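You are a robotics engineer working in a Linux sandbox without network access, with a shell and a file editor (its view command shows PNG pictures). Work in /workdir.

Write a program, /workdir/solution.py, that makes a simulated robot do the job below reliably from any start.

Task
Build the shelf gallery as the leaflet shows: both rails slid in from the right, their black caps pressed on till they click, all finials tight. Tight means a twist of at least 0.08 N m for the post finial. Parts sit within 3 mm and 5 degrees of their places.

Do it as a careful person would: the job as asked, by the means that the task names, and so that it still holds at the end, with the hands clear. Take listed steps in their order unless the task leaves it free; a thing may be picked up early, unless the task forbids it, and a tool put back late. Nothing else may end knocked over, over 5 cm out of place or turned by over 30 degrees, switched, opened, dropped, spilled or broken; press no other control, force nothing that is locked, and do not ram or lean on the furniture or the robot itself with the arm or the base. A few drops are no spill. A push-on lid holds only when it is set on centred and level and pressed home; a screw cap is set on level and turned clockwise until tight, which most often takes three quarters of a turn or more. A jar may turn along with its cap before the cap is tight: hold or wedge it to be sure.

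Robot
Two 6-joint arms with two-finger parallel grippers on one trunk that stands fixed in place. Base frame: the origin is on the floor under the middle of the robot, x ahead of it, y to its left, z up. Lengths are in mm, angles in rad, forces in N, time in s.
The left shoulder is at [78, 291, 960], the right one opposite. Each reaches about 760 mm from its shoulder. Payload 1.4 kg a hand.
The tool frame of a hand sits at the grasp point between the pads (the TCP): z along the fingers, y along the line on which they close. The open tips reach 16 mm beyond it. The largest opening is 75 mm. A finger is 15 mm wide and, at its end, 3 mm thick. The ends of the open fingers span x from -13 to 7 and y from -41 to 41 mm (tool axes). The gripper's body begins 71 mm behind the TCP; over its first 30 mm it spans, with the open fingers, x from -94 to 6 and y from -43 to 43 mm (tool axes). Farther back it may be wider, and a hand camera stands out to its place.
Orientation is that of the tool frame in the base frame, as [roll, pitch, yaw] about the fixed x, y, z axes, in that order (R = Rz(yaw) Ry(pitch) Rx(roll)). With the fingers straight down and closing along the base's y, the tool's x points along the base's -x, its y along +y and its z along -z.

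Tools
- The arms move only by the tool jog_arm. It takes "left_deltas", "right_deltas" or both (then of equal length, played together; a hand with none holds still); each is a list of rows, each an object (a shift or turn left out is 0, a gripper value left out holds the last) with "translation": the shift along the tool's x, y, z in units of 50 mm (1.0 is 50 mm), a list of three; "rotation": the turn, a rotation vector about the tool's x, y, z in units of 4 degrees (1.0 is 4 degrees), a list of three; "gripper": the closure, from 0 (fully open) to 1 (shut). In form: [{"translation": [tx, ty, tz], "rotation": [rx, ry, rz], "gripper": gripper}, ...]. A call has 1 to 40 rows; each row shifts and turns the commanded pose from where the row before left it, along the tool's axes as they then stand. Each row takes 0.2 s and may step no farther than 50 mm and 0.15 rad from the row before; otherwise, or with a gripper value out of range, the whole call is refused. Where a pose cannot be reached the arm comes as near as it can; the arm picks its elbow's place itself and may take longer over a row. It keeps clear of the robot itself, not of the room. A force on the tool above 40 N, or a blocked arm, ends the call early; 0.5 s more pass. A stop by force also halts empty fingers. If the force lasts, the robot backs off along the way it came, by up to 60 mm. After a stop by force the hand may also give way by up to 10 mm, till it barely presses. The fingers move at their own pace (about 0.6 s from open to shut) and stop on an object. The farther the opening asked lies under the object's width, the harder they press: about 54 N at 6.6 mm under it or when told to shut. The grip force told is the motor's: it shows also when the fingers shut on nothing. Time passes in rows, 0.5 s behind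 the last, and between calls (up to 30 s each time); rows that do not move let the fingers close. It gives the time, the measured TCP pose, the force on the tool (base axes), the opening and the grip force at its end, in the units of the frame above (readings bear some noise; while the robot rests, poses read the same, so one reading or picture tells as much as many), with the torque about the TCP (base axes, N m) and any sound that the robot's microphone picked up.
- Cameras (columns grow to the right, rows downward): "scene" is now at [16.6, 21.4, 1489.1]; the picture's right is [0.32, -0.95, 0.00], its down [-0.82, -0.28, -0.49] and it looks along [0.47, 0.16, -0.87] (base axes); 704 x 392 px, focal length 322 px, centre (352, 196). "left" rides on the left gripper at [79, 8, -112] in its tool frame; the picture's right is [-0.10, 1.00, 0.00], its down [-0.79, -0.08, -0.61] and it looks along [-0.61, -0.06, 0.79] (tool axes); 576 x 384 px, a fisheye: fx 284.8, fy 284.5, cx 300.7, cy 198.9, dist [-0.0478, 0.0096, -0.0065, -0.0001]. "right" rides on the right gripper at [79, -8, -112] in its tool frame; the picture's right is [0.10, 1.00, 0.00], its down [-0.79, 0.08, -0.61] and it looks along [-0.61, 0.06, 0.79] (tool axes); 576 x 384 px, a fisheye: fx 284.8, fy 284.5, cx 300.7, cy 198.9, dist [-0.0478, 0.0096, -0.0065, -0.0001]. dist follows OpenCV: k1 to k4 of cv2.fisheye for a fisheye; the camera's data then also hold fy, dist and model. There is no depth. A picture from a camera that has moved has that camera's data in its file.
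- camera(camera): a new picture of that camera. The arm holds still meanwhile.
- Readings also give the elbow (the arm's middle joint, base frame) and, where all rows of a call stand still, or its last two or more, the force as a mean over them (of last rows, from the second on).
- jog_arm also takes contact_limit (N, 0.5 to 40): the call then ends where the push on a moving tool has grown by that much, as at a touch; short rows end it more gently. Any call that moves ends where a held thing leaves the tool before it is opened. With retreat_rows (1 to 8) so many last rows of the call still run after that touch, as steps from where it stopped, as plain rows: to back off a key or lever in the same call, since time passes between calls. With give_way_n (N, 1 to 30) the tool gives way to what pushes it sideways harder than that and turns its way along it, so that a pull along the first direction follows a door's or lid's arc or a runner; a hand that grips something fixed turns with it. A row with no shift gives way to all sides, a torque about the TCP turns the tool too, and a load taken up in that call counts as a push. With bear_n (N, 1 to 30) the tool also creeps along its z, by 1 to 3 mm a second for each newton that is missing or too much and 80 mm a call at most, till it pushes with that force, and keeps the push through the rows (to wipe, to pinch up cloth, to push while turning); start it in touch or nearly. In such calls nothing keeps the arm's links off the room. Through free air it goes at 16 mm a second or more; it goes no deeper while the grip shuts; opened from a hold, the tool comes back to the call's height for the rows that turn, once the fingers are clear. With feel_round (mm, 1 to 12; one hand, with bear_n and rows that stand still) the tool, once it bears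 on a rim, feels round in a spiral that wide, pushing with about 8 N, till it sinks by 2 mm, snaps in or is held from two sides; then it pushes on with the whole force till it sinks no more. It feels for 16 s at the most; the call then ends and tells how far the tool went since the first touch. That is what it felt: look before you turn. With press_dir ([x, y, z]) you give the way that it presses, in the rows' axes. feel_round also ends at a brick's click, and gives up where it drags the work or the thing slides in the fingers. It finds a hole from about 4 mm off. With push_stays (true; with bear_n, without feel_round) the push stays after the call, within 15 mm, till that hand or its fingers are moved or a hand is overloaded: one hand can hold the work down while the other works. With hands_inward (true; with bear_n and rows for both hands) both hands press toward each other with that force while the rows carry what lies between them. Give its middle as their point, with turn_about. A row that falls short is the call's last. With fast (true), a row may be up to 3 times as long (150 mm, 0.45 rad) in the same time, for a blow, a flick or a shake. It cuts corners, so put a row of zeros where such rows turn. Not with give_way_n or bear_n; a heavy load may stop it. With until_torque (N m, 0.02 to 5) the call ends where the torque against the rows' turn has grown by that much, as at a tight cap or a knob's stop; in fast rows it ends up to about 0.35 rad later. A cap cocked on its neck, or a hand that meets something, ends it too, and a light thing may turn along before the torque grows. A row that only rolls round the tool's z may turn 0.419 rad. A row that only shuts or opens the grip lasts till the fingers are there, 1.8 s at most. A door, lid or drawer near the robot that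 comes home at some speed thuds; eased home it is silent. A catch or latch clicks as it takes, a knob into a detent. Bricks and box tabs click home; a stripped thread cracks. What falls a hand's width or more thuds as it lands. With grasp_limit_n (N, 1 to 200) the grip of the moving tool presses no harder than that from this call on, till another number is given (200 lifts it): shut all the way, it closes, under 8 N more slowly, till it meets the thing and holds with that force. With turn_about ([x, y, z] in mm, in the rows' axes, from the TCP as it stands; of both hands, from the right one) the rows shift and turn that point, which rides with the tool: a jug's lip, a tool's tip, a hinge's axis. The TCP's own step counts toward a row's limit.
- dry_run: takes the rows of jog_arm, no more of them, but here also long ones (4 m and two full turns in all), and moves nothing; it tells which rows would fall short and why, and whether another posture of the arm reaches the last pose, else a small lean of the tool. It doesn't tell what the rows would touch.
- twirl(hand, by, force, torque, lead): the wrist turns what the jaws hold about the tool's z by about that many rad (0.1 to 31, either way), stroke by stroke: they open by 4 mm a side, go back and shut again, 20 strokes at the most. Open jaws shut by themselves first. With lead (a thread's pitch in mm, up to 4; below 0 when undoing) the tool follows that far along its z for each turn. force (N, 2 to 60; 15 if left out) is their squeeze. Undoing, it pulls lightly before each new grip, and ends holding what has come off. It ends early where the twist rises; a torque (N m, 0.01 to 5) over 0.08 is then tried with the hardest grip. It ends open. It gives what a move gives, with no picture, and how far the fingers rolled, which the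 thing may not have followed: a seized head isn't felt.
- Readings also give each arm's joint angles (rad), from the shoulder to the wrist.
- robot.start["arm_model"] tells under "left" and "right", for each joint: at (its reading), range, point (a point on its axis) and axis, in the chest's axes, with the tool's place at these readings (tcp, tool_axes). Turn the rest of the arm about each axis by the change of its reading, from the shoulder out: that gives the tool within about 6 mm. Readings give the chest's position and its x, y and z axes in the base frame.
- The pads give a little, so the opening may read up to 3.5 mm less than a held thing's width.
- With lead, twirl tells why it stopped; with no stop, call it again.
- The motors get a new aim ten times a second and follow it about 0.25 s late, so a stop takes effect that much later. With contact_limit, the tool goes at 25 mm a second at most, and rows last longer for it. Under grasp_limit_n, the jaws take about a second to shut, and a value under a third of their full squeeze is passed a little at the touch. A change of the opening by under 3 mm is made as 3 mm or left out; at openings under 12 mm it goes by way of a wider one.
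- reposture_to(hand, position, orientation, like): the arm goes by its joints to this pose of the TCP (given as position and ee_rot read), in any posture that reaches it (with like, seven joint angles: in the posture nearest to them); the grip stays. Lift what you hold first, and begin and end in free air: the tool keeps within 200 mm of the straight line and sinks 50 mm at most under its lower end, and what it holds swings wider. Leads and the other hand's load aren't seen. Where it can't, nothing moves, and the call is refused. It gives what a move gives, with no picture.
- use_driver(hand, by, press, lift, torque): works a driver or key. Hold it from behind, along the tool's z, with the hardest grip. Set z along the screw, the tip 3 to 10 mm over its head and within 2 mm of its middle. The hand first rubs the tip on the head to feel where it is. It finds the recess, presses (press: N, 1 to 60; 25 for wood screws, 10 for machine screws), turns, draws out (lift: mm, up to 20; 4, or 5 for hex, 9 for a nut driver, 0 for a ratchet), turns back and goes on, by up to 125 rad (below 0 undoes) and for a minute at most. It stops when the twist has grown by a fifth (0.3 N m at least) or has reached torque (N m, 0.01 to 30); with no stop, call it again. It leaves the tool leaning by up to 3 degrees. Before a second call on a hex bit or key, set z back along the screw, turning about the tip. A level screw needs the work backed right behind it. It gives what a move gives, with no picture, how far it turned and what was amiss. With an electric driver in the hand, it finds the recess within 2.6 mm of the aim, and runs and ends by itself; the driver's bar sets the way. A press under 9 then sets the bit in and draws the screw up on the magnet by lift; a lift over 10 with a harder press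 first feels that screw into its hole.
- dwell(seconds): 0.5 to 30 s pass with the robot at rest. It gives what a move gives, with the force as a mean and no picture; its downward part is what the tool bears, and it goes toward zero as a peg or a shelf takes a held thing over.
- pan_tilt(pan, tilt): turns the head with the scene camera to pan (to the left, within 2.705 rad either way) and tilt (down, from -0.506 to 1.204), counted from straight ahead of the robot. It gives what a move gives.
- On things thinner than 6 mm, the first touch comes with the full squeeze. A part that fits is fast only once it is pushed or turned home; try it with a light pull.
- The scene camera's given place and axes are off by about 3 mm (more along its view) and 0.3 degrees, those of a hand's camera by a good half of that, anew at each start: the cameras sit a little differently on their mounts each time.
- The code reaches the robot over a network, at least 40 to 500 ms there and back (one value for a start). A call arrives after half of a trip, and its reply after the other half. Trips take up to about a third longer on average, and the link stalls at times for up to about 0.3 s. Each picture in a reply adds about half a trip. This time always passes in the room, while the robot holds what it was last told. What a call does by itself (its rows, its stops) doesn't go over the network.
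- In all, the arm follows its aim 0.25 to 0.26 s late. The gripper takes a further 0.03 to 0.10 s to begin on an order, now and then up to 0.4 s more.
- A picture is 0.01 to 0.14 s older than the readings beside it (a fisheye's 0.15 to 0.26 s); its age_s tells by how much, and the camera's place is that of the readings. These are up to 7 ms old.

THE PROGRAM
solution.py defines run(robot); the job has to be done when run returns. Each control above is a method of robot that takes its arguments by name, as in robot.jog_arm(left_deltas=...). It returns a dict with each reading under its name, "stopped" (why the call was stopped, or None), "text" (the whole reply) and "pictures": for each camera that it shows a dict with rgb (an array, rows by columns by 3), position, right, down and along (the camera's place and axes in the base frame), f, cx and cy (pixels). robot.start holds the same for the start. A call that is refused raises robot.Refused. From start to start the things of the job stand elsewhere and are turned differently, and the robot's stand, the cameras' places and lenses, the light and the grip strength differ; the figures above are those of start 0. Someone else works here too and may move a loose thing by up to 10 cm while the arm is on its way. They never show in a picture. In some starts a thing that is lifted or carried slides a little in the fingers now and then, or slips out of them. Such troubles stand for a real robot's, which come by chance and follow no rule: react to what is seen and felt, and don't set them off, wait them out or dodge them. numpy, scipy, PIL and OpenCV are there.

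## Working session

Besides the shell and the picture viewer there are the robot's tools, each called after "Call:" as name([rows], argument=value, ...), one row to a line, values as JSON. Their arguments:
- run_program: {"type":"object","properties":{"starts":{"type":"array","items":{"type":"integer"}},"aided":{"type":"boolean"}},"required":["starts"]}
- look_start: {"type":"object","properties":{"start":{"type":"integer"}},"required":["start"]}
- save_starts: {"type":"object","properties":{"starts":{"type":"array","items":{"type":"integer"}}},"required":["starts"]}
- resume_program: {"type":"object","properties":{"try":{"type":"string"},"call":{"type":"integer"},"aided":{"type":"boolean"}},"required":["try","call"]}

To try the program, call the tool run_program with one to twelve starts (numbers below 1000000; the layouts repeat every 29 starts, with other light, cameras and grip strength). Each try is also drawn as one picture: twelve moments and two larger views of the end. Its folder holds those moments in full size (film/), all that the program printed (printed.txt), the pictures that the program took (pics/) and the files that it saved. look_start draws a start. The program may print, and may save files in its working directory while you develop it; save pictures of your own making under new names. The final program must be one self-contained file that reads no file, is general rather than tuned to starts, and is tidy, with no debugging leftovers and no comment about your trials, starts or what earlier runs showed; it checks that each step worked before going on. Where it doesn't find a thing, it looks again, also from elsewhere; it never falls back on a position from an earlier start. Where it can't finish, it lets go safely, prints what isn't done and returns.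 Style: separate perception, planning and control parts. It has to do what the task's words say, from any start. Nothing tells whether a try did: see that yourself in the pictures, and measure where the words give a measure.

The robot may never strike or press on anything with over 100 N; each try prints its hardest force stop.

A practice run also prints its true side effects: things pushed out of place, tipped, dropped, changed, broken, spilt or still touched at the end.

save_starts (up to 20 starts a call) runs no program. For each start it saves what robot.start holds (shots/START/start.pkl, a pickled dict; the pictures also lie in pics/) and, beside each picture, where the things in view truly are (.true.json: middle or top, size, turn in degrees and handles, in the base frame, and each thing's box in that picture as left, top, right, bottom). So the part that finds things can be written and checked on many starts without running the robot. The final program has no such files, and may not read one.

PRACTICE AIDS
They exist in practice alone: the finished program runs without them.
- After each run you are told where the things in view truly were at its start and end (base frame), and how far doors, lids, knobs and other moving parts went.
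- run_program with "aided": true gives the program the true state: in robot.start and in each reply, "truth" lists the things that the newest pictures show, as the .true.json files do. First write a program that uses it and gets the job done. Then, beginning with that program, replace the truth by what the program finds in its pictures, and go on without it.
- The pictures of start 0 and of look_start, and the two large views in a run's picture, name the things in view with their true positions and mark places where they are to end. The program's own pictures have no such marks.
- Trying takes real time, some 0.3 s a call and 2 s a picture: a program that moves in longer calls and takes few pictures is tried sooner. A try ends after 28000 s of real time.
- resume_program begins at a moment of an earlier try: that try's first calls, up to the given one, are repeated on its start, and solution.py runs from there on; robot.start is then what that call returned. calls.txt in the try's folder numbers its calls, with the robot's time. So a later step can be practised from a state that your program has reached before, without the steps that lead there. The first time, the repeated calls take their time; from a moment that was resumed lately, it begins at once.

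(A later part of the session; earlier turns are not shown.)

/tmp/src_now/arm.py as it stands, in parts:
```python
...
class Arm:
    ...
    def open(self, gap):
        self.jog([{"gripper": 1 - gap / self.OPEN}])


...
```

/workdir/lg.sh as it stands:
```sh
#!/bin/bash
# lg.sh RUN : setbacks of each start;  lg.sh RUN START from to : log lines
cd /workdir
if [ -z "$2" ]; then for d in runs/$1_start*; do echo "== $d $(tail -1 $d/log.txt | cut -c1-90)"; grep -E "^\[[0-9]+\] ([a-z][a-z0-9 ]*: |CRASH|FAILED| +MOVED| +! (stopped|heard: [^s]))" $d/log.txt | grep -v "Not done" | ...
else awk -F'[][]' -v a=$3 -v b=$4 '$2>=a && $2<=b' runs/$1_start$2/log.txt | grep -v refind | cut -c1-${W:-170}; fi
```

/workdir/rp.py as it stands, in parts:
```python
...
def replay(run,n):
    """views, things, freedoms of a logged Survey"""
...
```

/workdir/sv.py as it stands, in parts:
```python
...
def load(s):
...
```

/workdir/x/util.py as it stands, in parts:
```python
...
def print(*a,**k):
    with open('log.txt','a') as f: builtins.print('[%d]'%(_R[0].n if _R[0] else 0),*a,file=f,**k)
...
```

```bash
cd /workdir && grep -h "sight_in_seat" runs/036_start*/log.txt | grep "rail's head" | awk '{for(i=1;i<=NF;i++) if($i=="head") print $(i+1)}' | tr '\n' ' ' | cut -c1-2500; echo; grep -h "inspect .* rail" runs/03[56]_start*/log.txt | cut -c1-90 | head -70
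```

```text
0.69/19 0.00/19 0.00/19 0.00/19 0.69/19 0.74/14 0.03/18 0.06/19 0.00/19 0.00/19 0.61/19 0.00/19 0.00/19 0.74/12 0.00/19 0.05/19 0.83/14 0.83/14 0.00/18 0.03/19 0.70/17 0.04/22 0.10/22 0.78/14 0.78/14 0.00/18 0.03/19 0.72/14 0.04/22 0.04/22 0.16/19 0.71/19 0.00/19 0.17/19 0.00/19 0.27/9 0.02/19 0.01/19 0.31/9 0.14/17 0.16/21 0.10/21 0.00/19 0.43/19 0.43/19 0.00/19 0.50/26 0.30/20 0.37/20 0.28/20 0.30/20 0.42/19 0.41/19 0.61/19 0.62/19 0.06/19 0.60/11 0.16/19 0.12/19 0.78/19 0.78/19 0.00/19 0.12/21 0.11/19 0.71/12 0.00/19 0.07/19 0.76/17 0.75/17 0.05/19 0.68/19 0.07/19 0.68/19 0.78/11 0.00/19 0.05/19 0.83/12 0.00/19 0.06/19 0.46/19 0.09/19 0.04/19 0.07/19 0.11/19 0.71/13 0.71/13 0.05/19 0.17/19 0.00/19 0.75/18 0.00/18 0.17/19 0.69/7 0.15/14 0.00/18 0.73/19 0.72/19 0.00/19 0.09/19 0.11/19 0.77/9 0.18/14 0.00/18 0.68/19 0.01/19 0.00/19 0.11/19 0.13/19 0.64/12 0.61/12 0.08/19 0.72/19 0.72/19 0.02/19 0.79/13 0.01/19 0.79/13 0.77/9 0.75/9 0.04/15 0.89/11 0.89/11 0.01/16 0.79/19 0.80/19 0.01/19 0.00/19 0.01/19 0.74/10 0.01/19 0.05/21 0.10/21 0.07/19 0.80/19 0.00/19 0.00/19 0.81/12 0.06/19 0.06/19 0.01/18 0.06/16 0.00/19 0.10/18 0.74/18 0.68/11 0.00/19 0.01/19 0.08/19 0.21/12 0.59/16 0.59/16 0.09/19 0.79/10 0.03/18 0.05/19 0.81/13 0.48/16 0.08/19 0.76/13 0.06/18 0.05/19 0.65/11 0.39/16 0.10/18 0.70/15 0.32/16 0.25/20 0.75/19 0.00/19 0.73/19 0.00/19 0.15/19 0.26/9 0.63/18 0.61/18 0.80/11 0.00/19 0.04/19 0.84/43 0.83/37 0.22/45 0.28/43 0.83/43 0.78/19 0.07/16 0.36/15 0.06/19 0.10/19 0.88/10 0.00/19 0.02/21 0.89/8 0.02/21 0.12/16 0.76/15 0.03/19 0.77/15 0.90/8 0.86/8 0.03/21 0.82/11 0.05/25 0.06/25 0.15/19 0.00/22 0.14/19 0.46/19 0.03/19 0.39/8 0.18/19 0.25/19 0.56/9 0.33/20 0.23/25 0.00/0 0.00/0 0.00/0 0.49/12 0.49/12 0.31/23 0.00/0 0.00/0 0.00/0 0.62/8 0.59/9 0.19/24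 0.00/0 0.00/0 0.00/0 0.54/9 0.54/9 0.23/24 0.00/0 0.00/0 0.00/0 0.52/8 0.47/9 0.35/17 0.00/0 0.00/0 0.00/0 

[364]   inspect lower rail 183.6 TRUE [183.8   1.1  -0.2] yaw -87 tilt 89 board [566.0, 15
[382]   inspect lower rail 0.0 TRUE [-0.2 -0.1 -0.2] yaw -90 tilt 90 board [566.0, 155.0]
[486]   inspect upper rail 163.0 TRUE [ -0.2  -0.1 -32.5] yaw -90 tilt 90 board [566.0, 15
[503]   inspect upper rail -0.6 TRUE [ 0.8 -0.1 -0.5] yaw -90 tilt 90 board [566.0, 156.0]
[1575]   inspect lower rail 2.3 TRUE [ 3.8 -0.  -0.2] yaw -90 tilt 90 board [566.0, 156.0]
[1594]   inspect upper rail 1.9 TRUE [ 2.8 -0.1 -0.5] yaw -90 tilt 90 board [566.0, 156.0]
[1611]   inspect lower rail -0.2 TRUE [ 0.8 -0.1 -0.2] yaw -90 tilt 90 board [566.0, 156.0
[1615]   inspect upper rail 0.2 TRUE [ 0.8 -0.1 -0.5] yaw -90 tilt 90 board [566.0, 156.0]
[362]   inspect lower rail 199.6 TRUE [199.6   0.2  -0.2] yaw -84 tilt 89 board [552.0, 13
[381]   inspect lower rail -0.1 TRUE [ 0.4  0.2 -0.2] yaw -90 tilt 90 board [552.0, 139.0]
[481]   inspect upper rail 168.1 TRUE [  0.4  -0.8 -32.5] yaw -90 tilt 90 board [552.0, 13
[498]   inspect upper rail 0.1 TRUE [ 0.4  0.2 -0.5] yaw -90 tilt 90 board [552.0, 139.0]
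[1605]   inspect lower rail 2.4 TRUE [ 3.4  0.1 -0.2] yaw -90 tilt 90 board [552.0, 139.0]
[1623]   inspect upper rail 3.1 TRUE [ 3.5  1.1 -0.5] yaw -90 tilt 90 board [552.0, 139.0]
[1640]   inspect lower rail -0.4 TRUE [ 0.4  0.2 -0.2] yaw -90 tilt 90 board [552.0, 139.0
[1644]   inspect upper rail -0.4 TRUE [ 0.4  0.2 -0.5] yaw -90 tilt 90 board [552.0, 139.0
[393]   inspect lower rail 181.8 TRUE [181.7  -0.1  -0.2] yaw -87 tilt 89 board [661.0, 77
[410]   inspect lower rail -0.1 TRUE [-0.8  0.7 -0.2] yaw -90 tilt 90 board [661.0, 77.0]
[554]   inspect upper rail 170.8 TRUE [  0.3  -0.3 -32.5] yaw -90 tilt 90 board [663.0, 78
[574]   inspect upper rail -0.1 TRUE [ 0.3 -0.3 -0.5] yaw -90 tilt 90 board [663.0, 78.0]
[2021]   inspect lower rail 1.0 TRUE [ 2.2  0.2 -0.2] yaw -90 tilt 90 board [664.0, 78.0]
[2025]   inspect upper rail 3.4 TRUE [ 4.4 -0.2 -0.5] yaw -90 tilt 90 board [664.0, 78.0]
[2043]   inspect lower rail 0.3 TRUE [ 1.2 -0.1 -0.2] yaw -90 tilt 90 board [664.0, 78.0]
[2047]   inspect upper rail -1.4 TRUE [ 0.3 -0.3 -0.5] yaw -90 tilt 90 board [664.0, 78.0]
[399]   inspect lower rail 162.6 TRUE [162.6  -0.6  -0.2] yaw -87 tilt 89 board [509.0, 91
[419]   inspect lower rail 0.2 TRUE [-0.3 -0.3 -0.2] yaw -90 tilt 90 board [509.0, 91.0]
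[535]   inspect upper rail 159.0 TRUE [ -0.3  -0.3 -32.5] yaw 89 tilt 90 board [509.0, 91.
[554]   inspect upper rail -0.6 TRUE [ 0.   0.7 -0.5] yaw 89 tilt 90 board [509.0, 90.0]
[1943]   inspect lower rail 0.8 TRUE [ 1.5 -0.7 -0.2] yaw -90 tilt 90 board [509.0, 91.0]
[1947]   inspect upper rail NONE TRUE [ 2.7 -0.  -0.5] yaw -90 tilt 90 board [509.0, 91.0]
[2029]   inspect lower rail 0.6 TRUE [ 1.5 -0.7 -0.2] yaw -90 tilt 90 board [509.0, 91.0]
[2033]   inspect upper rail NONE TRUE [ 2.7 -0.  -0.5] yaw -90 tilt 90 board [509.0, 91.0]
[2115]   inspect lower rail 0.7 TRUE [ 1.5 -0.7 -0.2] yaw -90 tilt 90 board [509.0, 91.0]
[2119]   inspect upper rail NONE TRUE [ 2.7 -0.  -0.5] yaw -90 tilt 90 board [509.0, 91.0]
[2201]   inspect lower rail 0.8 TRUE [ 1.5 -0.7 -0.2] yaw -90 tilt 90 board [509.0, 91.0]
[2205]   inspect upper rail NONE TRUE [ 2.7 -0.  -0.5] yaw -90 tilt 90 board [509.0, 91.0]
[2287]   inspect lower rail 0.7 TRUE [ 1.5 -0.7 -0.2] yaw -90 tilt 90 board [509.0, 91.0]
[2291]   inspect upper rail NONE TRUE [ 2.7 -0.  -0.5] yaw -90 tilt 90 board [509.0, 91.0]
[2373]   inspect lower rail 0.6 TRUE [ 1.5 -0.7 -0.2] yaw -90 tilt 90 board [509.0, 91.0]
[2377]   inspect upper rail NONE TRUE [ 2.7 -0.  -0.5] yaw -90 tilt 90 board [509.0, 91.0]
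[454]   inspect lower rail 187.7 TRUE [ 50.3 -91.6 -25.2] yaw 86 tilt 90 board [496.0, 101
[471]   inspect lower rail 0.6 TRUE [ 1.4  0.1 -0.2] yaw -90 tilt 90 board [496.0, 101.0]
[815]   inspect upper rail 168.0 TRUE [  1.    1.  -32.5] yaw -90 tilt 90 board [495.0, 15
[832]   inspect upper rail -0.7 TRUE [ 1.   0.  -0.5] yaw -89 tilt 90 board [495.0, 153.0]
[1819]   inspect lower rail 0.7 TRUE [ 2.   0.  -0.2] yaw -90 tilt 90 board [495.0, 154.0]
[1823]   inspect upper rail 1.3 TRUE [ 2.   0.  -0.5] yaw -90 tilt 90 board [495.0, 154.0]
[1841]   inspect lower rail 0.7 TRUE [ 2.   1.  -0.2] yaw -90 tilt 90 board [495.0, 154.0]
[1845]   inspect upper rail -0.2 TRUE [ 1.   1.  -0.5] yaw -90 tilt 90 board [495.0, 154.0
[339]   inspect lower rail 206.2 TRUE [  32.9 -163.3  -25.2] yaw 65 tilt 90 board [503.0, 
[357]   inspect lower rail NONE TRUE [147.2   2.   -0.2] yaw -89 tilt 90 board [503.0, 129
[480]   inspect lower rail NONE TRUE [147.2   2.   -0.2] yaw -89 tilt 90 board [503.0, 129
[562]   inspect lower rail 147.2 TRUE [147.2   2.   -0.2] yaw -89 tilt 90 board [503.0, 12
[581]   inspect lower rail -0.4 TRUE [ 0.1  1.  -0.2] yaw -90 tilt 90 board [503.0, 129.0]
[747]   inspect upper rail 134.9 TRUE [  4.3   0.1 -32.5] yaw -90 tilt 90 board [504.0, 13
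[766]   inspect upper rail -0.5 TRUE [-0.1 -0.2 -0.5] yaw -90 tilt 90 board [504.0, 130.0]
[1849]   inspect lower rail 3.5 TRUE [ 3.4  0.5 -0.2] yaw 89 tilt 90 board [504.0, 130.0]
[1867]   inspect upper rail 3.4 TRUE [ 3.4  0.5 -0.5] yaw -90 tilt 90 board [504.0, 130.0]
[1883]   inspect lower rail -0.1 TRUE [-0.1 -0.2 -0.2] yaw 89 tilt 90 board [504.0, 130.0]
[1888]   inspect upper rail -0.4 TRUE [-0.1 -0.2 -0.5] yaw -90 tilt 90 board [504.0, 130.0
[560]   inspect lower rail 158.6 TRUE [158.7   1.6  -0.2] yaw -90 tilt 90 board [575.0, 26
[579]   inspect lower rail 0.2 TRUE [ 0.3  0.2 -0.2] yaw -90 tilt 90 board [575.0, 266.0]
[329]   inspect lower rail 202.6 TRUE [  31.1 -167.5  -25.2] yaw 80 tilt 90 board [415.0, 
[348]   inspect lower rail -1.5 TRUE [-0.1  0.4 -0.2] yaw 89 tilt 90 board [415.0, 82.0]
[370]   inspect lower rail 200.0 TRUE [  82.4 -128.6  -25.2] yaw 83 tilt 90 board [479.0, 
[388]   inspect lower rail 0.2 TRUE [ 0.5  0.3 -0.2] yaw -90 tilt 90 board [479.0, 65.0]
[867]   inspect upper rail 166.8 TRUE [  0.9   0.2 -32.5] yaw -90 tilt 90 board [473.0, 18
[884]   inspect upper rail -0.8 TRUE [ 0.9  0.2 -0.5] yaw -90 tilt 90 board [473.0, 185.0]
[1771]   inspect lower rail 3.1 TRUE [ 3.9  0.  -0.2] yaw -90 tilt 90 board [473.0, 185.0]
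[1790]   inspect upper rail 2.1 TRUE [ 3.9  0.  -0.5] yaw -90 tilt 90 board [473.0, 185.0]
[1810]   inspect lower rail -0.3 TRUE [ 0.9  0.2 -0.2] yaw -90 tilt 90 board [473.0, 185.0
```

```bash
cd /workdir && N=14 ./lg.sh 036 2>/dev/null | awk '/^==/{p=($2~/start(29|34|37|41)$/)} p'
```

```text
== runs/036_start29 [288]     #14 refind_board r board 0.90/910 [ 4.9 -1.   0.7  0.1  0.1 -2.7] cams 0.5 0.4 0
[208]    ! stopped in row 8 (left hand): the held thing left the tool; the commanded pose is now the measured one
[210] post 3: the post slipped out of the fingers
== runs/036_start34 [1102] Not done: cap of the lower rail, upper rail, cap of the upper rail, finial 1, finia
[159] post 1: the post did not go into its socket
[180] post 1: the post did not go into its socket
[440]    ! stopped in row 34 (left hand): the held thing left the tool; the commanded pose is now the measured one
[442] lower rail: the rail slipped out of the fingers
[616] cap of the lower rail: a cap had to be drawn nearer first
[695]    MOVED cap 9.0 [ 1.9  9.  -0.6  1.1  0.  -0. ]
[716] cap of the lower rail: the fingers missed the cap
[798]    MOVED cap 7.8 [-0.3  7.5  3.4  2.1 -0.   0. ]
[798] cap of the lower rail: the cap is not where it was
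[897] cap of the lower rail: a cap had to be drawn nearer first
[994] cap of the lower rail: a cap had to be drawn nearer first
[1083] cap of the lower rail: no way to set the cap down
[1083] FAILED cap of the lower rail t=1876 TRUE [129.6 204.7 -37.2] yaw -37 tilt 90 board [575.0, 266.0]
== runs/036_start37 [1274] Not done: finial 3, finial 2, finial 1
[40]    MOVED finial 7.1 [ 2.5 -1.8  6.2  1.5 -0.1  0.1]
[47]    ! stopped in row 25 (right hand): the held thing left the tool; the commanded pose is now the measured one
[49] gathering: the finial slipped out of the fingers
[834] finial 3: no clear way for the left arm
[837] finial 3: no clear way for the left arm
[970] finial 3: the finial does not go over its stud
[1042] finial 3: the finial does not go over its stud
[1177] finial 3: the finial does not go over its stud
[1253] finial 3: the finial does not go over its stud
[1253] FAILED finial 3 t=2665 TRUE [-2.5  2.1  6. ] yaw -37 tilt 2 board [443.0, 186.0]
== runs/036_start41 [760] Not done: post 1, lower rail, cap of the lower rail, upper rail, cap of the upper ra
[235] post 2: the post is not where it was
[348] post 1: no way to bring a post to its place
[426] post 1: no loose post is to be seen
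[508] post 1: the post is not where it was
[590]    MOVED post 10.0 [-10.1   0.8  -0.1  -0.4   0.1  -0.4]
[590] post 1: the post is not where it was
[668] post 1: no loose post is to be seen
[750] post 1: the post is not where it was
[750] FAILED post 1 t=1103 TRUE [79.8  0.6  0.4] yaw 0 tilt 0 board [408.0, 150.0]
```

```bash
cd /workdir && W=150 ./lg.sh 036 41 20 430 | grep -vE "sight_in_seat|held err|   post \[" | head -70
```

```text
[36] SURVEY {'board': 1, 'post holder': 1, 'rail rest': 1, 'cap rest': 1, 'rail': 2, 'post': 4, 'finial': 5, 'cap': 2} board [403.9 146.9] -91.6
[36]   take finial lying [ 687.4 -109.8  737.8] right lean 50 (34.0, 26.0)
[40]     #1 sight_lying r finial 0.85/40 [-3.3  1.1 -0.4 -0.1  0.2 -0.1] cams
[47]    grip [ 0.5  0.8  2.5 -0.5 -0.1  0.1] gap 20.3
[58]   set down finial lying [ 502.2 -230.   737.8]
[132] SURVEY {'board': 1, 'post holder': 1, 'rail rest': 1, 'cap rest': 1, 'rail': 2, 'post': 5, 'finial': 5, 'cap': 2} board [405.2 146.9] -91.6
[132]   take post upright [264.4 323.5 777.9] left lean 0 (np.float64(16.0),)
[136]     #4 sight_lying l post 0.86/57 [-0.4  0.  -0.4  0.5  0.1 -1. ] cams
[143]    grip [-0.9  0.6  0.4 -0.2  0.   0.3] gap 15.7
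[155]     #5 sight_held l board 0.85/357 [-1.3  0.8 -0.3  0.1  0.2  0. ] post 0.81/114 [ 1.  -0.3 -1.  -0.2  0.3 -0.2] cams 1.1
[167]   inspect post 5 0.7 TRUE [-0.2 -1.2  0.4] yaw 0 tilt 0 board [408.0, 150.0]
[167] DONE post 5 t=242 TRUE [-0.2 -1.2  0.4] yaw 0 tilt 0 board [408.0, 150.0]
[167]   take post upright [346.7 603.5 779.2] left lean 1 (np.float64(16.0),)
[172]     #8 sight_lying l post 0.79/66 [-0.8 -0.2 -0.2  0.1  0.4  0.2] cams
[177]    grip [ 0.2  0.2  0.1 -0.1  0.1 -0.2] gap 15.4
[189]     #9 sight_held l board 0.86/398 [-1.3 -0.3 -0.1  0.1  0.2  0.2] post 0.77/114 [ 3.  -0.1 -1.9  0.   0.1  0. ] cams 1.7
[201]   inspect post 4 0.6 TRUE [-0.2 -0.6  0.4] yaw 0 tilt 0 board [408.0, 150.0]
[201] DONE post 4 t=315 TRUE [-0.2 -0.6  0.4] yaw 0 tilt 0 board [408.0, 150.0]
[201]   take post upright [240.4 519.1 778.8] left lean 1 (np.float64(16.0),)
[205]     #12 sight_lying l post 0.83/67 [-0.2 -1.4 -0.2  0.  -0.4 -0. ] cams
[209]    grip [ 0.7 -0.1  0.1  0.1 -0.1 -0.2] gap 15.7
[222]     #13 sight_held l board 0.79/379 [-0.8  1.1 -0.2  0.1  0.1 -0. ] post 0.72/105 [-0.5 -0.  -2.5  0.2  0.3 -0.1] cams 3.0
[231]   inspect post 3 0.4 TRUE [-0.2 -0.   0.4] yaw -1 tilt 0 board [408.0, 150.0]
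[231] DONE post 3 t=374 TRUE [-0.2 -0.   0.4] yaw -1 tilt 0 board [408.0, 150.0]
[231]   take post upright [200.9 326.7 778.3] left lean 12 (np.float64(16.0),)
[235]     #16 sight_lying l post 0.43/44 [-1.7 -1.1 -0.   0.2 -0.2  0.1] cams
[235] post 2: the post is not where it was
[235] SETBACK in <lambda> fit_post fetch take2 take
[313] SURVEY {'board': 1, 'post holder': 1, 'rail rest': 1, 'cap rest': 1, 'rail': 2, 'post': 5, 'finial': 5, 'cap': 2} board [403.5 147.7] -91.6
[313]   take post upright [600.8 340.7 776.8] left lean 24 (np.float64(16.0),)
[317]     #19 sight_lying l post 0.81/90 [ 0.1 -0.9 -0.7 -0.2 -0.2 -0.1] cams
[324]    grip [ 2.3 -0.4  1.6  0.   0.1  0.1] gap 15.7
[336]     #20 sight_held l board 0.85/357 [-1.9 -1.   0.  -0.   0.1  0.1] post 0.76/153 [ 0.1 -0.1 -0.6 -0.1  0.3  0.1] cams 1.8
[348]   inspect post 2 0.4 TRUE [-0.2  0.6  0.4] yaw 0 tilt 0 board [408.0, 150.0]
[348] DONE post 2 t=552 TRUE [-0.2  0.6  0.4] yaw 0 tilt 0 board [408.0, 150.0]
[348] post 1: no way to bring a post to its place
[348] SETBACK in <lambda> fit_post fetch
[426] SURVEY {'board': 1, 'post holder': 1, 'rail rest': 1, 'cap rest': 1, 'rail': 2, 'post': 4, 'finial': 5, 'cap': 2} board [404.1 146.5] -91.7
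[426] post 1: no loose post is to be seen
[426] SETBACK in <lambda> fit_post fetch
```

View /workdir/shots/12/pics/000_scene.png

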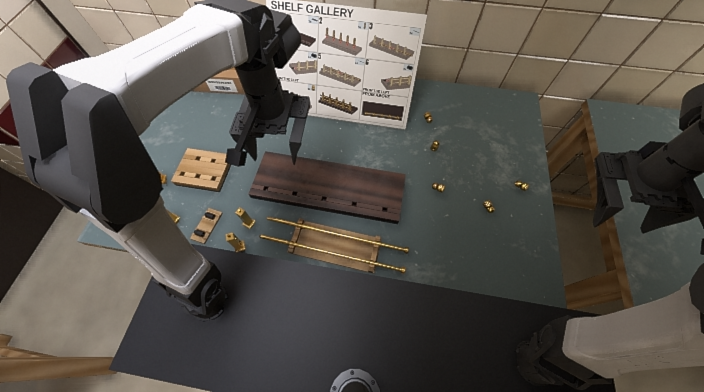

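```bash
cd /workdir && ls runs/036_start41/ | grep -E "my_01[5-9]|ck_" ; ls runs/036_start41/pics | head -5; python - <<'E'
import pickle
d=pickle.load(open('runs/036_start41/sv_016.pkl','rb'))
print(d['views'][0][0])
E
cat mont.py | head -20; cat rp.py; sed -n 1,189p src/kin.py
```

```text
ck_132.pkl
ck_167.pkl
ck_201.pkl
ck_231.pkl
ck_348.pkl
ck_36.pkl
ck_750.pkl
my_015_sight_in_seat_post.jpg
my_016_sight_lying_post.jpg
my_017_refind_board_board.jpg
my_018_refind_board_board.jpg
my_019_sight_lying_post.jpg
000_left.json
000_left.png
000_right.json
000_right.png
000_scene.json
51
import sys
from PIL import Image, ImageDraw
def mont(files,out,cols=2,scale=1.4,rot=True,crop=None):
    ims=[]
    for f in files:
        im=Image.open(f).convert('RGB')
        if rot and ('left' in f.split('/')[-1] or 'right' in f.split('/')[-1]): im=im.rotate(180)
        if crop: im=im.crop(crop)
        im=im.resize((int(im.width*scale),int(im.height*scale)),Image.LANCZOS)
        ImageDraw.Draw(im).text((3,3),f.split('/')[-1],fill=(255,255,0))
        ims.append(im)
    w=max(i.width for i in ims);h=max(i.height for i in ims)
    W=Image.new('RGB',(w*cols,h*((len(ims)+cols-1)//cols)))
    for k,im in enumerate(ims): W.paste(im,((k%cols)*w,(k//cols)*h))
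    W.save(out)
if __name__=='__main__':
    import argparse
    a=argparse.ArgumentParser();a.add_argument('files',nargs='+');a.add_argument('-o',default='v/a.png');a.add_argument('-c',type=int,default=2);a.add_argument('-s',type=float,default=1.4);a.add_argument('-k',default=None)
    a=a.parse_args(); mont(a.files,a.o,a.c,a.s,crop=tuple(map(int,a.k.split(','))) if a.k else None)
from rv import *
def replay(run,n):
    """views, things, freedoms of a logged Survey"""
    d=pickle.load(open(f'/workdir/runs/{run}/sv_{n:03d}.pkl','rb')); pics=sorted(glob.glob(f'/workdir/runs/{run}/pics/*_left.png')+glob.glob(f'/workdir/runs/{run}/pics/*_right.png'))
    V=[]; M={}
    for idx,side,q,gap,tint,occ,x,mount in d['views']:
        if side not in M: m=M[side]=ArmModel(side); m.set(x); m.mount=mount; m.calibrated=True
        best=None
        for f in pics:
            if side not in f.split('/')[-1]: continue
            j=json.load(open(f[:-4]+'.json')); e=np.abs(solve_joints(side,reported_camera_pose(j)@inverse(CAMERA_MOUNT[side]))-q).max()
            if best is None or e<best[0]-1e-4: best=e,f
        V.append(View(loadpic(best[1]),M[side],q,gap,tint,list(zip([FINGERS[1],FINGERS[-1],HAND_SHAPE],occ))))
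    T=[Thing(KINDS_[k],P) for k,P,_ in d['things']]
    for t,(_,P,p) in zip(T,d['things']):
        if p is not None: t.attach(T[p])
    F=[]
    for k,sp,pv in d['freedoms']:
        f=Freedom(T[k],sp[:3],np.degrees(sp[3:]),pv); F.append(f)
    return V,T,F,d['args']
import contextlib
import itertools
import math
import numpy as np
import cv2
from scipy.ndimage import minimum_filter1d
from scipy.sparse.csgraph import dijkstra
from scipy.spatial import ConvexHull

# ----------------------------------------------------------------------------
# Geometry helpers
# ----------------------------------------------------------------------------
UP = np.array([0.0, 0.0, 1.0])


def vec(*values):
    return np.array(values, float)


def unit(v):
    v = np.asarray(v, float)
    return v / max(np.linalg.norm(v), 1e-12)


def rot_x(a):
    c, s = math.cos(a), math.sin(a)
    return np.array([[1, 0, 0], [0, c, -s], [0, s, c]])


def rot_y(a):
    c, s = math.cos(a), math.sin(a)
    return np.array([[c, 0, s], [0, 1, 0], [-s, 0, c]])


def rot_z(a):
    c, s = math.cos(a), math.sin(a)
    return np.array([[c, -s, 0], [s, c, 0], [0, 0, 1]])


def rot_exp(v):
    return cv2.Rodrigues(np.asarray(v, float).reshape(3, 1))[0]


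def rot_log(R):
    w = vec(R[2, 1] - R[1, 2], R[0, 2] - R[2, 0], R[1, 0] - R[0, 1]) / 2
    s, c = np.linalg.norm(w), (np.trace(R) - 1) / 2
    if s < 1e-6:
        return w if c > 0 else cv2.Rodrigues(np.ascontiguousarray(R))[0].ravel()
    return w / s * math.atan2(s, c)


def roll_pitch_yaw(R):
    return [math.atan2(R[2, 1], R[2, 2]), math.atan2(-R[2, 0], math.hypot(R[2, 1], R[2, 2])), math.atan2(R[1, 0], R[0, 0])]


def pose(R=None, p=None):
    T = np.eye(4)
    if R is not None:
        T[:3, :3] = R
    if p is not None:
        T[:3, 3] = p
    return T


def inverse(T):
    return pose(T[:3, :3].T, -T[:3, :3].T @ T[:3, 3])


def apply(T, points):
    return np.asarray(points, float) @ T[:3, :3].T + T[:3, 3]


def shifted(T, shift):
    return pose(T[:3, :3], T[:3, 3] + shift)


def blend(A, B, t):
    R = A[:3, :3] @ rot_exp(t * rot_log(A[:3, :3].T @ B[:3, :3]))
    return pose(R, (1 - t) * A[:3, 3] + t * B[:3, 3])


def twist(x):
    """Pose for a shift x[:3] and a rotation vector x[3:6]."""
    return pose(rot_exp(x[3:6]), x[:3])


def untwist(T):
    return np.concatenate([T[:3, 3], rot_log(T[:3, :3])])


def pose_gap(A, B):
    """Distance (mm) and angle (rad) between two poses."""
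    return np.linalg.norm(A[:3, 3] - B[:3, 3]), np.linalg.norm(rot_log(A[:3, :3].T @ B[:3, :3]))


def wrap(a, period=2 * math.pi):
    return (a + period / 2) % period - period / 2


def heading(a):
    return vec(math.cos(a), math.sin(a), 0)


def tool_axes(z, y):
    """Orientation with the fingers along z, closing as nearly as possible along y."""
    z = unit(z)
    y = unit(y - z * np.dot(y, z))
    return np.column_stack([np.cross(y, z), y, z])


def tool_down(yaw=0.0, lean=0.0):
    """Fingers down, camera on the side opposite to `yaw`; `lean` swings the tips towards `yaw`."""
    return rot_z(yaw) @ rot_y(-lean) @ np.diag([-1.0, 1.0, -1.0])


# ----------------------------------------------------------------------------
# Arm kinematics (both arms in the right arm's sign convention)
# ----------------------------------------------------------------------------
ARM_BASE = {"left": vec(60, 300, 960), "right": vec(60, -300, 960)}
SHOULDER_OUT, UPPER_ARM, WRIST_DROP = 20.0, 264.0, 74.0
FOREARM = vec(245, 0, 60)
TCP_FROM_WRIST = vec(44, 0, 166.3)
JOINT_LOW = vec(-2.5, -1.536, 0.035, -1.536, -1.536, -2.059)
JOINT_HIGH = vec(2.5, 2.059, 3.054, 1.536, 1.536, 2.059)
STRETCHED_ELBOW = 0.35
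JOINT_STIFFNESS = vec(80, 80, 80, 10, 10, 10)


def arm_chain(side, q):
    """Tool pose, a point on each joint's axis, and the axes."""
    R1 = rot_z(q[0])
    shoulder = ARM_BASE[side] + R1[:, 0] * SHOULDER_OUT
    elbow = shoulder + R1 @ rot_y(q[1]) @ vec(0, 0, UPPER_ARM)
    wrist = elbow + R1 @ rot_y(q[1] + q[2] - math.pi / 2) @ FOREARM
    R4 = R1 @ rot_y(q[1] + q[2] + q[3] - math.pi)
    centre = wrist - R4[:, 2] * WRIST_DROP
    R = R4 @ rot_x(-q[4]) @ rot_z(-q[5]) @ np.diag([-1.0, 1.0, -1.0])
    points = np.array([ARM_BASE[side], shoulder, elbow, wrist, centre, centre])
    axes = np.array([UP, R1[:, 1], R1[:, 1], R1[:, 1], -R4[:, 0], R[:, 2]])
    return pose(R, centre + R @ TCP_FROM_WRIST), points, axes


def bearing_of(point, side):
    return np.arctan2(point[..., 1] - ARM_BASE[side][1], point[..., 0] - ARM_BASE[side][0])


def forward(side, q):
    return arm_chain(side, q)[0]


def jacobian(side, q):
    T, points, axes = arm_chain(side, q)
    return np.vstack([np.cross(axes, T[:3, 3] - points).T, axes.T])


def solve_joints(side, T):
    """Elbow-up joint angles for tool poses (..., 4, 4); NaN where one lies beyond the arm's length."""
    R = T[..., :3, :3]
    centre = T[..., :3, 3] - R @ TCP_FROM_WRIST - ARM_BASE[side]
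    q0 = np.arctan2(centre[..., 1], centre[..., 0])
    c, s = np.cos(q0)[..., None], np.sin(q0)[..., None]
    ahead, across = c * R[..., 0, :] + s * R[..., 1, :], c * R[..., 1, :] - s * R[..., 0, :]
    pitch = np.arctan2(-ahead[..., 2], -R[..., 2, 2])
    q4 = -np.arcsin(np.clip(across[..., 2], -1, 1))
    q5 = np.arctan2(across[..., 0], across[..., 1])
    r = np.hypot(centre[..., 0], centre[..., 1]) + WRIST_DROP * np.sin(pitch) - SHOULDER_OUT
    h = centre[..., 2] + WRIST_DROP * np.cos(pitch)
    fore = math.hypot(FOREARM[0], FOREARM[2])
    cos_bend = (r * r + h * h - UPPER_ARM ** 2 - fore ** 2) / (2 * UPPER_ARM * fore)
    bend = np.arccos(np.where(np.abs(cos_bend) <= 1, cos_bend, np.nan))
    q1 = np.arctan2(r, h) - np.arctan2(fore * np.sin(bend), UPPER_ARM + fore * cos_bend)
    q2 = bend + math.atan2(FOREARM[2], FOREARM[0])
    return np.stack([q0, q1, q2, wrap(pitch + math.pi - q1 - q2), q4, q5], -1)


def joint_margin(q):
    """How far (rad) joint angles lie inside their ranges and off the stretched elbow; -1 for NaN."""
    margin = np.minimum(np.minimum(q - JOINT_LOW, JOINT_HIGH - q).min(-1), (q[..., 2] - STRETCHED_ELBOW) / 2)
    return np.nan_to_num(margin, nan=-1.0)


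def gravity_load(side, q):
    """Torque (N m) that the arm's own weight puts on each joint."""
    T, points, axes = arm_chain(side, q)
    centres = np.array([(points[1] + points[2]) / 2, (points[2] + points[3]) / 2, 0.3 * points[3] + 0.7 * points[4],
                        apply(T, vec(-44, 0, -150)), apply(T, vec(-30, 0, -80))])
    weights = vec(1.3, 0.9, 0.4, 0.4, 0.7) * 9.81e-3
    levers = np.array([weights[max(j - 1, 0):] @ (centres[max(j - 1, 0):] - points[j]) for j in range(6)])
    return levers[:, 0] * axes[:, 1] - levers[:, 1] * axes[:, 0]
```

```bash
cd /workdir && python - <<'E'
from rp import *
import glob,json
d=pickle.load(open('runs/036_start41/sv_016.pkl','rb'))
V,T,F,a=replay('036_start41',16)
from PIL import Image
v=V[0]; im=np.clip(v.picture.rgb*1.2,0,255).astype('u1').copy(); 
im2=im.copy(); im2[v.picture.blocked>0]//=3
a=Image.open('runs/036_start41/my_016_sight_lying_post.jpg').resize((384,384))
W=np.hstack([im[::-1,::-1],np.array(a)]); Image.fromarray(W).save('v/a.png')
E
cat src/cam.py | head -40; sed -n 1,75p src/calib.py
```

```text
# ----------------------------------------------------------------------------
# Perception: camera model
# ----------------------------------------------------------------------------
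class Lens:
    """Pinhole or fisheye projection between camera axes (right, down, along) and pixels."""

    def __init__(self, picture):
        self.f = vec(picture["f"], picture.get("fy", picture["f"]))
        self.centre = vec(picture["cx"], picture["cy"]) - 0.5
        self.dist = np.asarray(picture["dist"], float) if picture.get("model") == "fisheye" else None
        self.height, self.width = picture["rgb"].shape[:2]

    def _bend(self, theta):
        t = theta * theta
        k = self.dist
        return theta * (1 + t * (k[0] + t * (k[1] + t * (k[2] + t * k[3]))))

    def project(self, p):
        if self.dist is None:
            return p[..., :2] / np.maximum(p[..., 2:], 1e-3) * self.f + self.centre
        r = np.maximum(np.hypot(p[..., 0], p[..., 1]), 1e-9)
        theta = np.arctan2(r, p[..., 2])
        radius = self._bend(np.minimum(theta, 1.3)) + np.maximum(theta - 1.3, 0)
        return p[..., :2] * (radius / r)[..., None] * self.f + self.centre

    def rays(self, uv):
        m = (np.asarray(uv, float) - self.centre) / self.f
        if self.dist is None:
            d = np.concatenate([m, np.ones(m.shape[:-1] + (1,))], -1)
            return d / np.linalg.norm(d, axis=-1, keepdims=True)
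        r = np.maximum(np.linalg.norm(m, axis=-1), 1e-9)
        table = np.linspace(0, 1.4, 700)
        theta = np.interp(r, self._bend(table), table)
        return np.concatenate([m * (np.sin(theta) / r)[..., None], np.cos(theta)[..., None]], -1)


# ----------------------------------------------------------------------------
# Perception: where an arm truly is, and the views of its camera
# ----------------------------------------------------------------------------
class ArmModel:
    """Maps the joint angles that the motors read to the true poses of tool and camera.

    Its parameters are the joints' offsets, their sag under load, and small misplacements of base and tool."""

    MEAN = np.concatenate([np.zeros(6), np.radians([0, 0.08, -0.2, 0.6, 0.25, 0.7]), np.zeros(12)])
    SPREAD = np.concatenate([np.radians([1, 1.2, 2.5, 3, 1, 3]), np.radians([0.01, 0.05, 0.3, 0.3, 0.2, 0.3]),
                             [10, 5, 3, 0.003, 0.003, 0.003], [1.5, 1.2, 1.2, 0.002, 0.002, 0.002]])

    def __init__(self, side):
        self.side = side
        self.mount = CAMERA_MOUNT[side]
        self.calibrated = False
        self.set(self.MEAN)

    def set(self, x):
        self.x = x.copy()
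        self.offsets, self.sag = self.x[:6], self.x[6:12]
        at_base = pose(p=ARM_BASE[self.side])
        self.base, self.tip = at_base @ twist(x[12:18]) @ inverse(at_base), twist(x[18:24])

    def tool(self, q, load=None):
        load = gravity_load(self.side, q) if load is None else load
        return self.base @ forward(self.side, q + self.offsets + self.sag * load) @ self.tip

    def rough_joints(self, T):
        """Readings for true tool poses (..., 4, 4), leaving out the sag."""
        return solve_joints(self.side, inverse(self.base) @ T @ inverse(self.tip)) - self.offsets

    def joints(self, T):
        q = self.rough_joints(T)
        return q if np.isnan(q).any() else q - self.sag * gravity_load(self.side, q)


class View:
    """A picture of a hand camera, with the arm's state at that moment and the bodies of the other hand."""

    def __init__(self, raw, model, q, gap, table_tint=None, occluders=()):
        self.picture, self.occluders = Picture(raw, table_tint), list(occluders)
        self.lens, self.model, self.q, self.gap = self.picture.lens, model, q, gap
        self.load = gravity_load(model.side, q)
        self.update()

    def update(self):
        """Takes over the arm model's present state."""
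        self.tool = self.model.tool(self.q, self.load)
        self.camera = self.tool @ self.model.mount
        self.from_base, self.from_tool = inverse(self.camera), inverse(self.model.mount)
        self.hand_mask = self.picture.rim | self.mask_of(hand_bodies(self.model.side, self.gap), self.from_tool, 8)
        fingers = self.mask_of(finger_bodies(self.gap), self.from_tool, 3 if self.model.calibrated else 8)
        self.picture.blocked = (self.hand_mask | fingers).astype(np.float32)

    def shows(self, points):
        """Which of the points (base frame) lie in the free part of the picture."""
        seen = apply(self.from_base, points)
        uv = self.lens.project(seen)
        inside = (seen[:, 2] > 5) & (uv > 2).all(1) & (uv < vec(self.lens.width - 3, self.lens.height - 3)).all(1)
        return inside & (read_along(self.picture.blocked, uv[:, None])[:, 0] < 0.5)

    def may_show(self, thing):
        seen = apply(self.from_base, thing.middle)
        reach = np.linalg.norm(seen)
        return seen[2] + thing.shape.radius > 0.5 * reach and reach < 600 + thing.shape.radius

    def mask_of(self, bodies, to_camera, grow):
        return silhouette(self.lens, [(shape, to_camera @ T) for shape, T in bodies], grow)


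def fit_mount(model, views):
    """Finds the camera's place on the gripper from the outlines of the fingers."""
```

View /workdir/v/a.png

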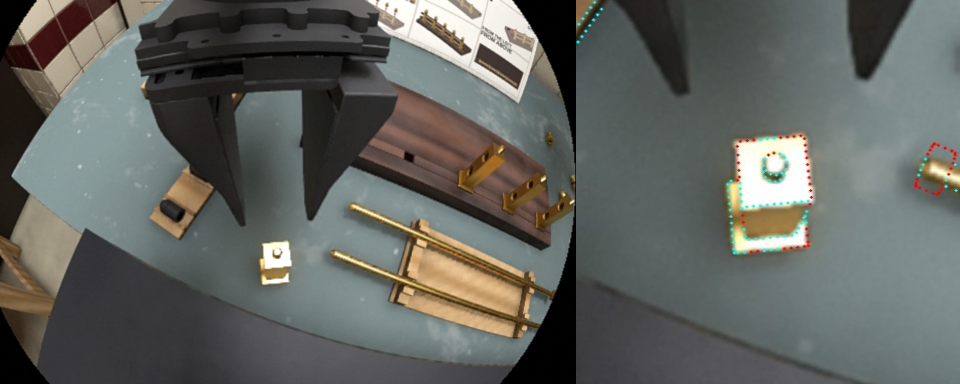

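```bash
cd /workdir && cat src/edges.py; sed -n 75,142p src/calib.py
```

```text
# ----------------------------------------------------------------------------
# Perception: colour channels of a picture, and fitting shapes to its edges
# ----------------------------------------------------------------------------
def ramp(x, zero_at, one_at):
    return np.clip((x - zero_at) / (one_at - zero_at), 0, 1)


def closed(image, size):
    """The image with dips narrower than `size` pixels filled."""
    return cv2.morphologyEx(image, cv2.MORPH_CLOSE, np.ones((size, size), np.uint8))


class Picture:
    """A picture with one channel per material that is high on that material and low around it."""

    def __init__(self, raw, table_tint=None):
        self.lens = Lens(raw)
        self.rgb = raw["rgb"].astype(np.float32)
        smooth = cv2.GaussianBlur(self.rgb, (0, 0), 0.6)
        log = np.log(smooth + 6)
        red, yellow = log[..., 0] - log[..., 1], log[..., 1] - log[..., 2]
        self.light = np.log(smooth.mean(2) + 6)
        self.tint, self.table_share = self._table_tint(red, yellow, self.light)
        if table_tint is not None and self.table_share < 0.08:
            self.tint = table_tint
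        self.red, self.yellow = red - float(self.tint[0]), yellow - float(self.tint[1])
        self.brass = np.maximum(ramp(self.yellow - 2 * self.red, -0.25, -0.17) * ramp(self.yellow, 0.1, 0.25),
                                ramp(self.yellow, 0.5, 0.6))
        self.glare = ramp(smooth[..., 0], 200, 245) * ramp(smooth[..., 1], 170, 220) * closed(self.brass, 21)
        v, u = np.indices(red.shape)
        self.rim = (np.hypot(u - self.lens.centre[0], v - self.lens.centre[1]) > 0.99 * self.lens.f[0]).astype(np.uint8)
        self.blocked = self.rim.astype(np.float32)
        self.likeness = {}

    @staticmethod
    def _table_tint(red, yellow, light):
        """Log chroma of the blue-green table top: the least red of the picture's large areas."""
        lit = light[::3, ::3] > math.log(45)
        u, v = (cv2.blur(c, (3, 3))[::3, ::3][lit] for c in (red, yellow))
        if len(u) < 100:
            return vec(-0.13, 0.03), 0.0
        near = np.abs(u - np.percentile(u, 4)) < 0.04
        tint = vec(np.median(u[near]), np.median(v[near]))
        return tint, near.sum() / lit.size * (tint[0] < 0)

    def looks_like(self, material):
        """Per pixel, from 0 to 1."""
        if material not in self.likeness:
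            self.likeness[material] = self._likeness(material)
        return self.likeness[material]

    def _likeness(self, material):
        red, yellow = self.red, self.yellow
        if material == "brass":
            return np.maximum(self.brass, self.glare)
        if material == "wood":
            return ramp(red, 0.14, 0.22) * ramp(yellow - red, -0.14, -0.08) * ramp(yellow - 2 * red, -0.12, -0.2)
        if material == "board":
            return ramp(red - yellow, 0.09, 0.16) * ramp(red, 0.13, 0.2)
        if material == "table":
            return ramp(red, 0.085, 0.05) * ramp(yellow, 0.12, 0.07)
        dark = ramp(closed(self.light, 45) - self.light, 0.25, 0.55)
        return closed(dark * ramp(red, 0.02, 0.06) * ramp(red + yellow, 0.65, 0.45), 7)

    def channel(self, material):
        if material == "brass":
            return np.maximum(np.minimum(self.yellow, 0.9), 0.7 * self.glare) / 0.25
        if material == "board":
            return np.minimum(self.red, 0.3) / 0.1
        if material == "wood":
            return np.minimum(self.red + self.yellow, 0.8) / 0.3
        return -self.light / 0.35


def read_along(image, uv):
    return cv2.remap(image, uv[..., 0].astype(np.float32), uv[..., 1].astype(np.float32), cv2.INTER_LINEAR,
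                     borderMode=cv2.BORDER_REPLICATE)


class EdgeMatches:
    """Samples on a shape's visible edges, each with the picture's edges found along its normal."""

    CANDIDATES = 4

    def __init__(self, picture, shape, T, others, reach, spacing=4.0, creases=True):
        lens = self.lens = picture.lens
        eye = -T[:3, :3].T @ T[:3, 3]
        points, tangents, inward, kinds, weights = shape.edge_samples(eye, spacing / lens.f[0])
        rays = apply(T, points)
        uv = lens.project(rays)
        along = lens.project(rays + 0.2 * tangents @ T[:3, :3].T) - uv
        along /= np.maximum(np.linalg.norm(along, axis=1, keepdims=True), 1e-9)
        normals = along[:, ::-1] * vec(1, -1)
        inward /= np.linalg.norm(inward, axis=1, keepdims=True)
        normals[np.einsum("ij,ij->i", lens.project(rays + 0.2 * inward @ T[:3, :3].T) - uv, normals) > 0] *= -1
        keep = (rays[:, 2] > 5) & (uv > 3).all(1) & (uv < vec(lens.width - 4, lens.height - 4)).all(1)
        if keep.any():
            keep &= read_along(picture.blocked, uv[:, None])[:, 0] < 0.01
        index = np.flatnonzero(keep)
        index = index[shape.entry(eye, points[index] - eye, -0.15) > 0.999]
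        index = index[first_hit(others, rays[index], 0.3)[0] > 0.99]
        kin = [(shape, T)] + [body for body in others if body[0].material == shape.material]
        backed = first_hit(kin, lens.rays(uv[index] + 2.0 * normals[index]))[1] >= 0
        self.points, self.uv, self.normals, self.weights = points[index], uv[index], normals[index], weights[index]
        self.kinds = np.where(backed & (kinds[index] == OUTLINE), CREASE, kinds[index])
        self.weights = self.weights * vec(1.0, 0.35 * creases, 1.0, 0.5)[self.kinds]
        self.offsets = np.zeros((len(index), self.CANDIDATES))
        self.scores = np.zeros((len(index), self.CANDIDATES))
        if len(index):
            self._search(picture, shape.material, reach)

    def _search(self, picture, material, reach):
        steps = np.arange(-reach - 3, reach + 3.01, 0.5)
        line = self.uv[:, None] + steps[None, :, None] * self.normals[:, None]
        side = self.normals[:, None, ::-1] * vec(1, -1)

        def profile(image):
            return (read_along(image, line - side) + read_along(image, line) + read_along(image, line + side)) / 3

        def drop(values):
            return (values[:, 0:-12] + values[:, 2:-10] - values[:, 10:-2] - values[:, 12:]) / 2

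        rgb = profile(picture.rgb)
        slope = np.linalg.norm(rgb[:, 7:-3] - rgb[:, 3:-7], axis=2)
        left, here, right = slope[:, :-2], slope[:, 1:-1], slope[:, 2:]
        level = (rgb[:, 2:-10] + rgb[:, 10:-2]).mean(2) / 2
        strength = np.clip(here / (4 + 0.3 * level) - 0.25, 0, 1)
        score = strength.copy()
        outline, dark = self.kinds == OUTLINE, self.kinds == DARK_MARK
        score[outline] = (np.clip(drop(profile(picture.channel(material))) - 0.15, 0, 1) * np.sqrt(strength))[outline]
        score[dark] = np.clip(-drop(profile(picture.light)) / 0.6 - 0.2, 0, 1)[dark]
        score *= (here >= left) & (here > right) & (read_along(picture.blocked, line)[:, 6:-6] < 0.01)
        best = np.argsort(-score, axis=1)[:, :self.CANDIDATES]
        rows = np.arange(len(score))[:, None]
        bend = np.minimum(left + right - 2 * here, -1e-6)
        shift = np.clip(0.5 * (left - right) / bend, -0.5, 0.5)
        self.offsets = steps[6:-6][best] + 0.5 * shift[rows, best]
        self.scores = score[rows, best]

    def moved(self, T):
        """How far (px) each sample has moved along its normal with the shape at pose T."""
        return np.einsum("ij,ij->i", self.lens.project(apply(T, self.points)) - self.uv, self.normals)

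    def pull(self, moved, sigma):
        """Offset that each sample is drawn to, and the support (0 to 1) that it has there."""
        like = self.scores * np.exp(-0.5 * ((self.offsets - moved[:, None]) / sigma) ** 2)
        sharp = like ** 2
        return (sharp * self.offsets).sum(1) / (sharp.sum(1) + 1e-12), like.max(1, initial=0)


class Sighting:
    """A shape in a picture. For the fit's parameters, `place` gives its pose in camera axes and `others`
    the bodies that may hide it."""

    def __init__(self, picture, shape, place, others=lambda x: [], creases=True):
        self.picture, self.shape, self.place, self.others, self.creases = picture, shape, place, others, creases


class Fit:
    """Parameters (zero-mean, with prior covariance) that lay the sightings' edges on the pictures'."""

    EDGE_NOISE = 1.2

    def __init__(self, sightings, prior, start=None, reaches=(8, 4, 2.5), spacing=4.0):
        prior = np.asarray(prior, float)
        prior = np.diag(prior ** 2) if prior.ndim == 1 else prior
        self.prior_info = np.linalg.inv(prior)
        self.steps = np.minimum(np.sqrt(np.diag(prior)) * 1e-3, 1e-3)
        self.x = np.zeros(len(prior)) if start is None else np.array(start, float)
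        self.sightings = sightings
        for reach in reaches:
            self.matches = [EdgeMatches(s.picture, s.shape, s.place(self.x), s.others(self.x), reach, spacing, s.creases)
                            for s in sightings]
            self._settle([max(reach * k, 0.8) for k in (0.7, 0.5, 0.35, 0.25, 0.25)])
        self.support, self.extent = [], []
        for s, m in zip(sightings, self.matches):
            self.support.append(m.pull(m.moved(s.place(self.x)), 1.0)[1] @ m.weights)
            self.extent.append(m.weights.sum())
        self.share = sum(self.support) / max(sum(self.extent), 1e-6)
        self.covariance = np.linalg.inv(self.info + self.prior_info)
        self.surprise = self.x @ self.prior_info @ self.x

    def _settle(self, sigmas):
        origin = self.x.copy()
        moved, slopes = [], []
        for s, m in zip(self.sightings, self.matches):
            T = s.place(origin)
            moved.append(m.moved(T))
            slope = np.zeros((len(m.points), len(origin)))
            for k, h in enumerate(self.steps):
                nudged = origin.copy()
                nudged[k] += h
                N = s.place(nudged)
                if not np.array_equal(N, T):
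                    slope[:, k] = (m.moved(N) - moved[-1]) / h
            slopes.append(slope)
        for sigma in sigmas:
            self.info, gradient = np.zeros_like(self.prior_info), -self.prior_info @ self.x
            for m, base, slope in zip(self.matches, moved, slopes):
                now = base + slope @ (self.x - origin)
                target, support = m.pull(now, sigma)
                w = m.weights * support / (support + 0.25) / max(self.EDGE_NOISE, sigma) ** 2
                self.info += (slope * w[:, None]).T @ slope
                gradient += slope.T @ (w * (target - now))
            self.x = self.x + np.linalg.solve(self.info + self.prior_info, gradient)
    """Finds the camera's place on the gripper from the outlines of the fingers."""
    nominal, sightings = CAMERA_MOUNT[model.side], []
    for view in views:
        view.picture.blocked = view.hand_mask.astype(np.float32)
        sightings += [Sighting(view.picture, shape, lambda x, T=T: inverse(nominal @ twist(x)) @ T, creases=False)
                      for shape, T in finger_bodies(view.gap)]
    fit = Fit(sightings, [1.2, 1.2, 2.2, 0.001, 0.001, 0.001], reaches=(10, 6, 4, 2.5))
    if fit.share > 0.4:
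        model.mount = nominal @ twist(fit.x)
    for view in views:
        view.update()


def sight_board(view, board_pose, reaches=(30, 20, 10, 5, 3, 2.5)):
    """Fit of the camera's pose to the board in one view; its parameters turn and shift the camera."""
    place = Sighting(view.picture, BOARD_SHAPE, lambda x: inverse(view.camera @ twist(x)) @ board_pose)
    fit = Fit([place], [15, 15, 15, 0.08, 0.08, 0.08], reaches=reaches)
    fit.camera_on_board = inverse(board_pose) @ view.camera @ twist(fit.x)
    return fit


def calibrate(board_pose, sighted):
    """Adjusts the arm models and the board's place on the table to (view, board fit) pairs.

    Returns the board's pose and each pair's misfit in standard deviations."""
    models = list({view.model.side: view.model for view, _ in sighted}.values())
    unmodelled = np.diag(vec(0.7, 0.7, 0.7, 0.0025, 0.0025, 0.0025) ** 2)
    whiten = [np.linalg.inv(np.linalg.cholesky(fit.covariance + unmodelled)) for _, fit in sighted]
    mean = np.concatenate([np.zeros(3)] + [m.MEAN for m in models])
    spread = np.concatenate([[50, 50, 0.2]] + [m.SPREAD for m in models])

    def board_at(z):
        x = z * spread
        return board_pose @ pose(rot_z(x[2]), vec(x[0], x[1], 0))

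    def misfits(z):
        for model, x in zip(models, np.split((mean + z * spread)[3:], len(models))):
            model.set(x)
        board = board_at(z)
        cameras = [view.model.tool(view.q, view.load) @ view.model.mount for view, _ in sighted]
        return np.array([W @ untwist(inverse(board @ fit.camera_on_board) @ camera)
                         for W, camera, (_, fit) in zip(whiten, cameras, sighted)])

    z = (np.concatenate([np.zeros(3)] + [m.x for m in models]) - mean) / spread
    for _ in range(4):
        now = misfits(z)
        slope = np.stack([(misfits(z + 1e-3 * e) - now) / 1e-3 for e in np.eye(len(z))], -1)
        weight = 1 / np.sqrt(1 + (now ** 2).mean(1) / 4)
        A, b = (slope * weight[:, None, None]).reshape(-1, len(z)), (now * weight[:, None]).ravel()
        z = z - np.linalg.solve(A.T @ A + np.eye(len(z)), A.T @ b + z)
    return board_at(z), np.sqrt((misfits(z) ** 2).mean(1))


def calibrate_on_board(views, guesses):
    """Calibrates the arms on the board, which lies near one of the guessed poses. Returns its pose, or None."""
    def sound(sighted):
        return [(view, fit) for view, fit in sighted if fit.share > 0.6 and fit.extent[0] > 60]

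    rated = [(T, [(view, sight_board(view, T)) for view in views]) for T in guesses]
    board, sighted = max(rated, key=lambda entry: sum(fit.support[0] * fit.share for _, fit in entry[1]))
    for _ in range(2):
        if min(sum(view.model.side == side for view, _ in sound(sighted)) for side in ARM_BASE) < 3:
            return None
        board, _ = calibrate(board, sound(sighted))
        for view in views:
            view.update()
        sighted = [(view, sight_board(view, board, (8, 4, 2.5))) for view in views]
    return board
```

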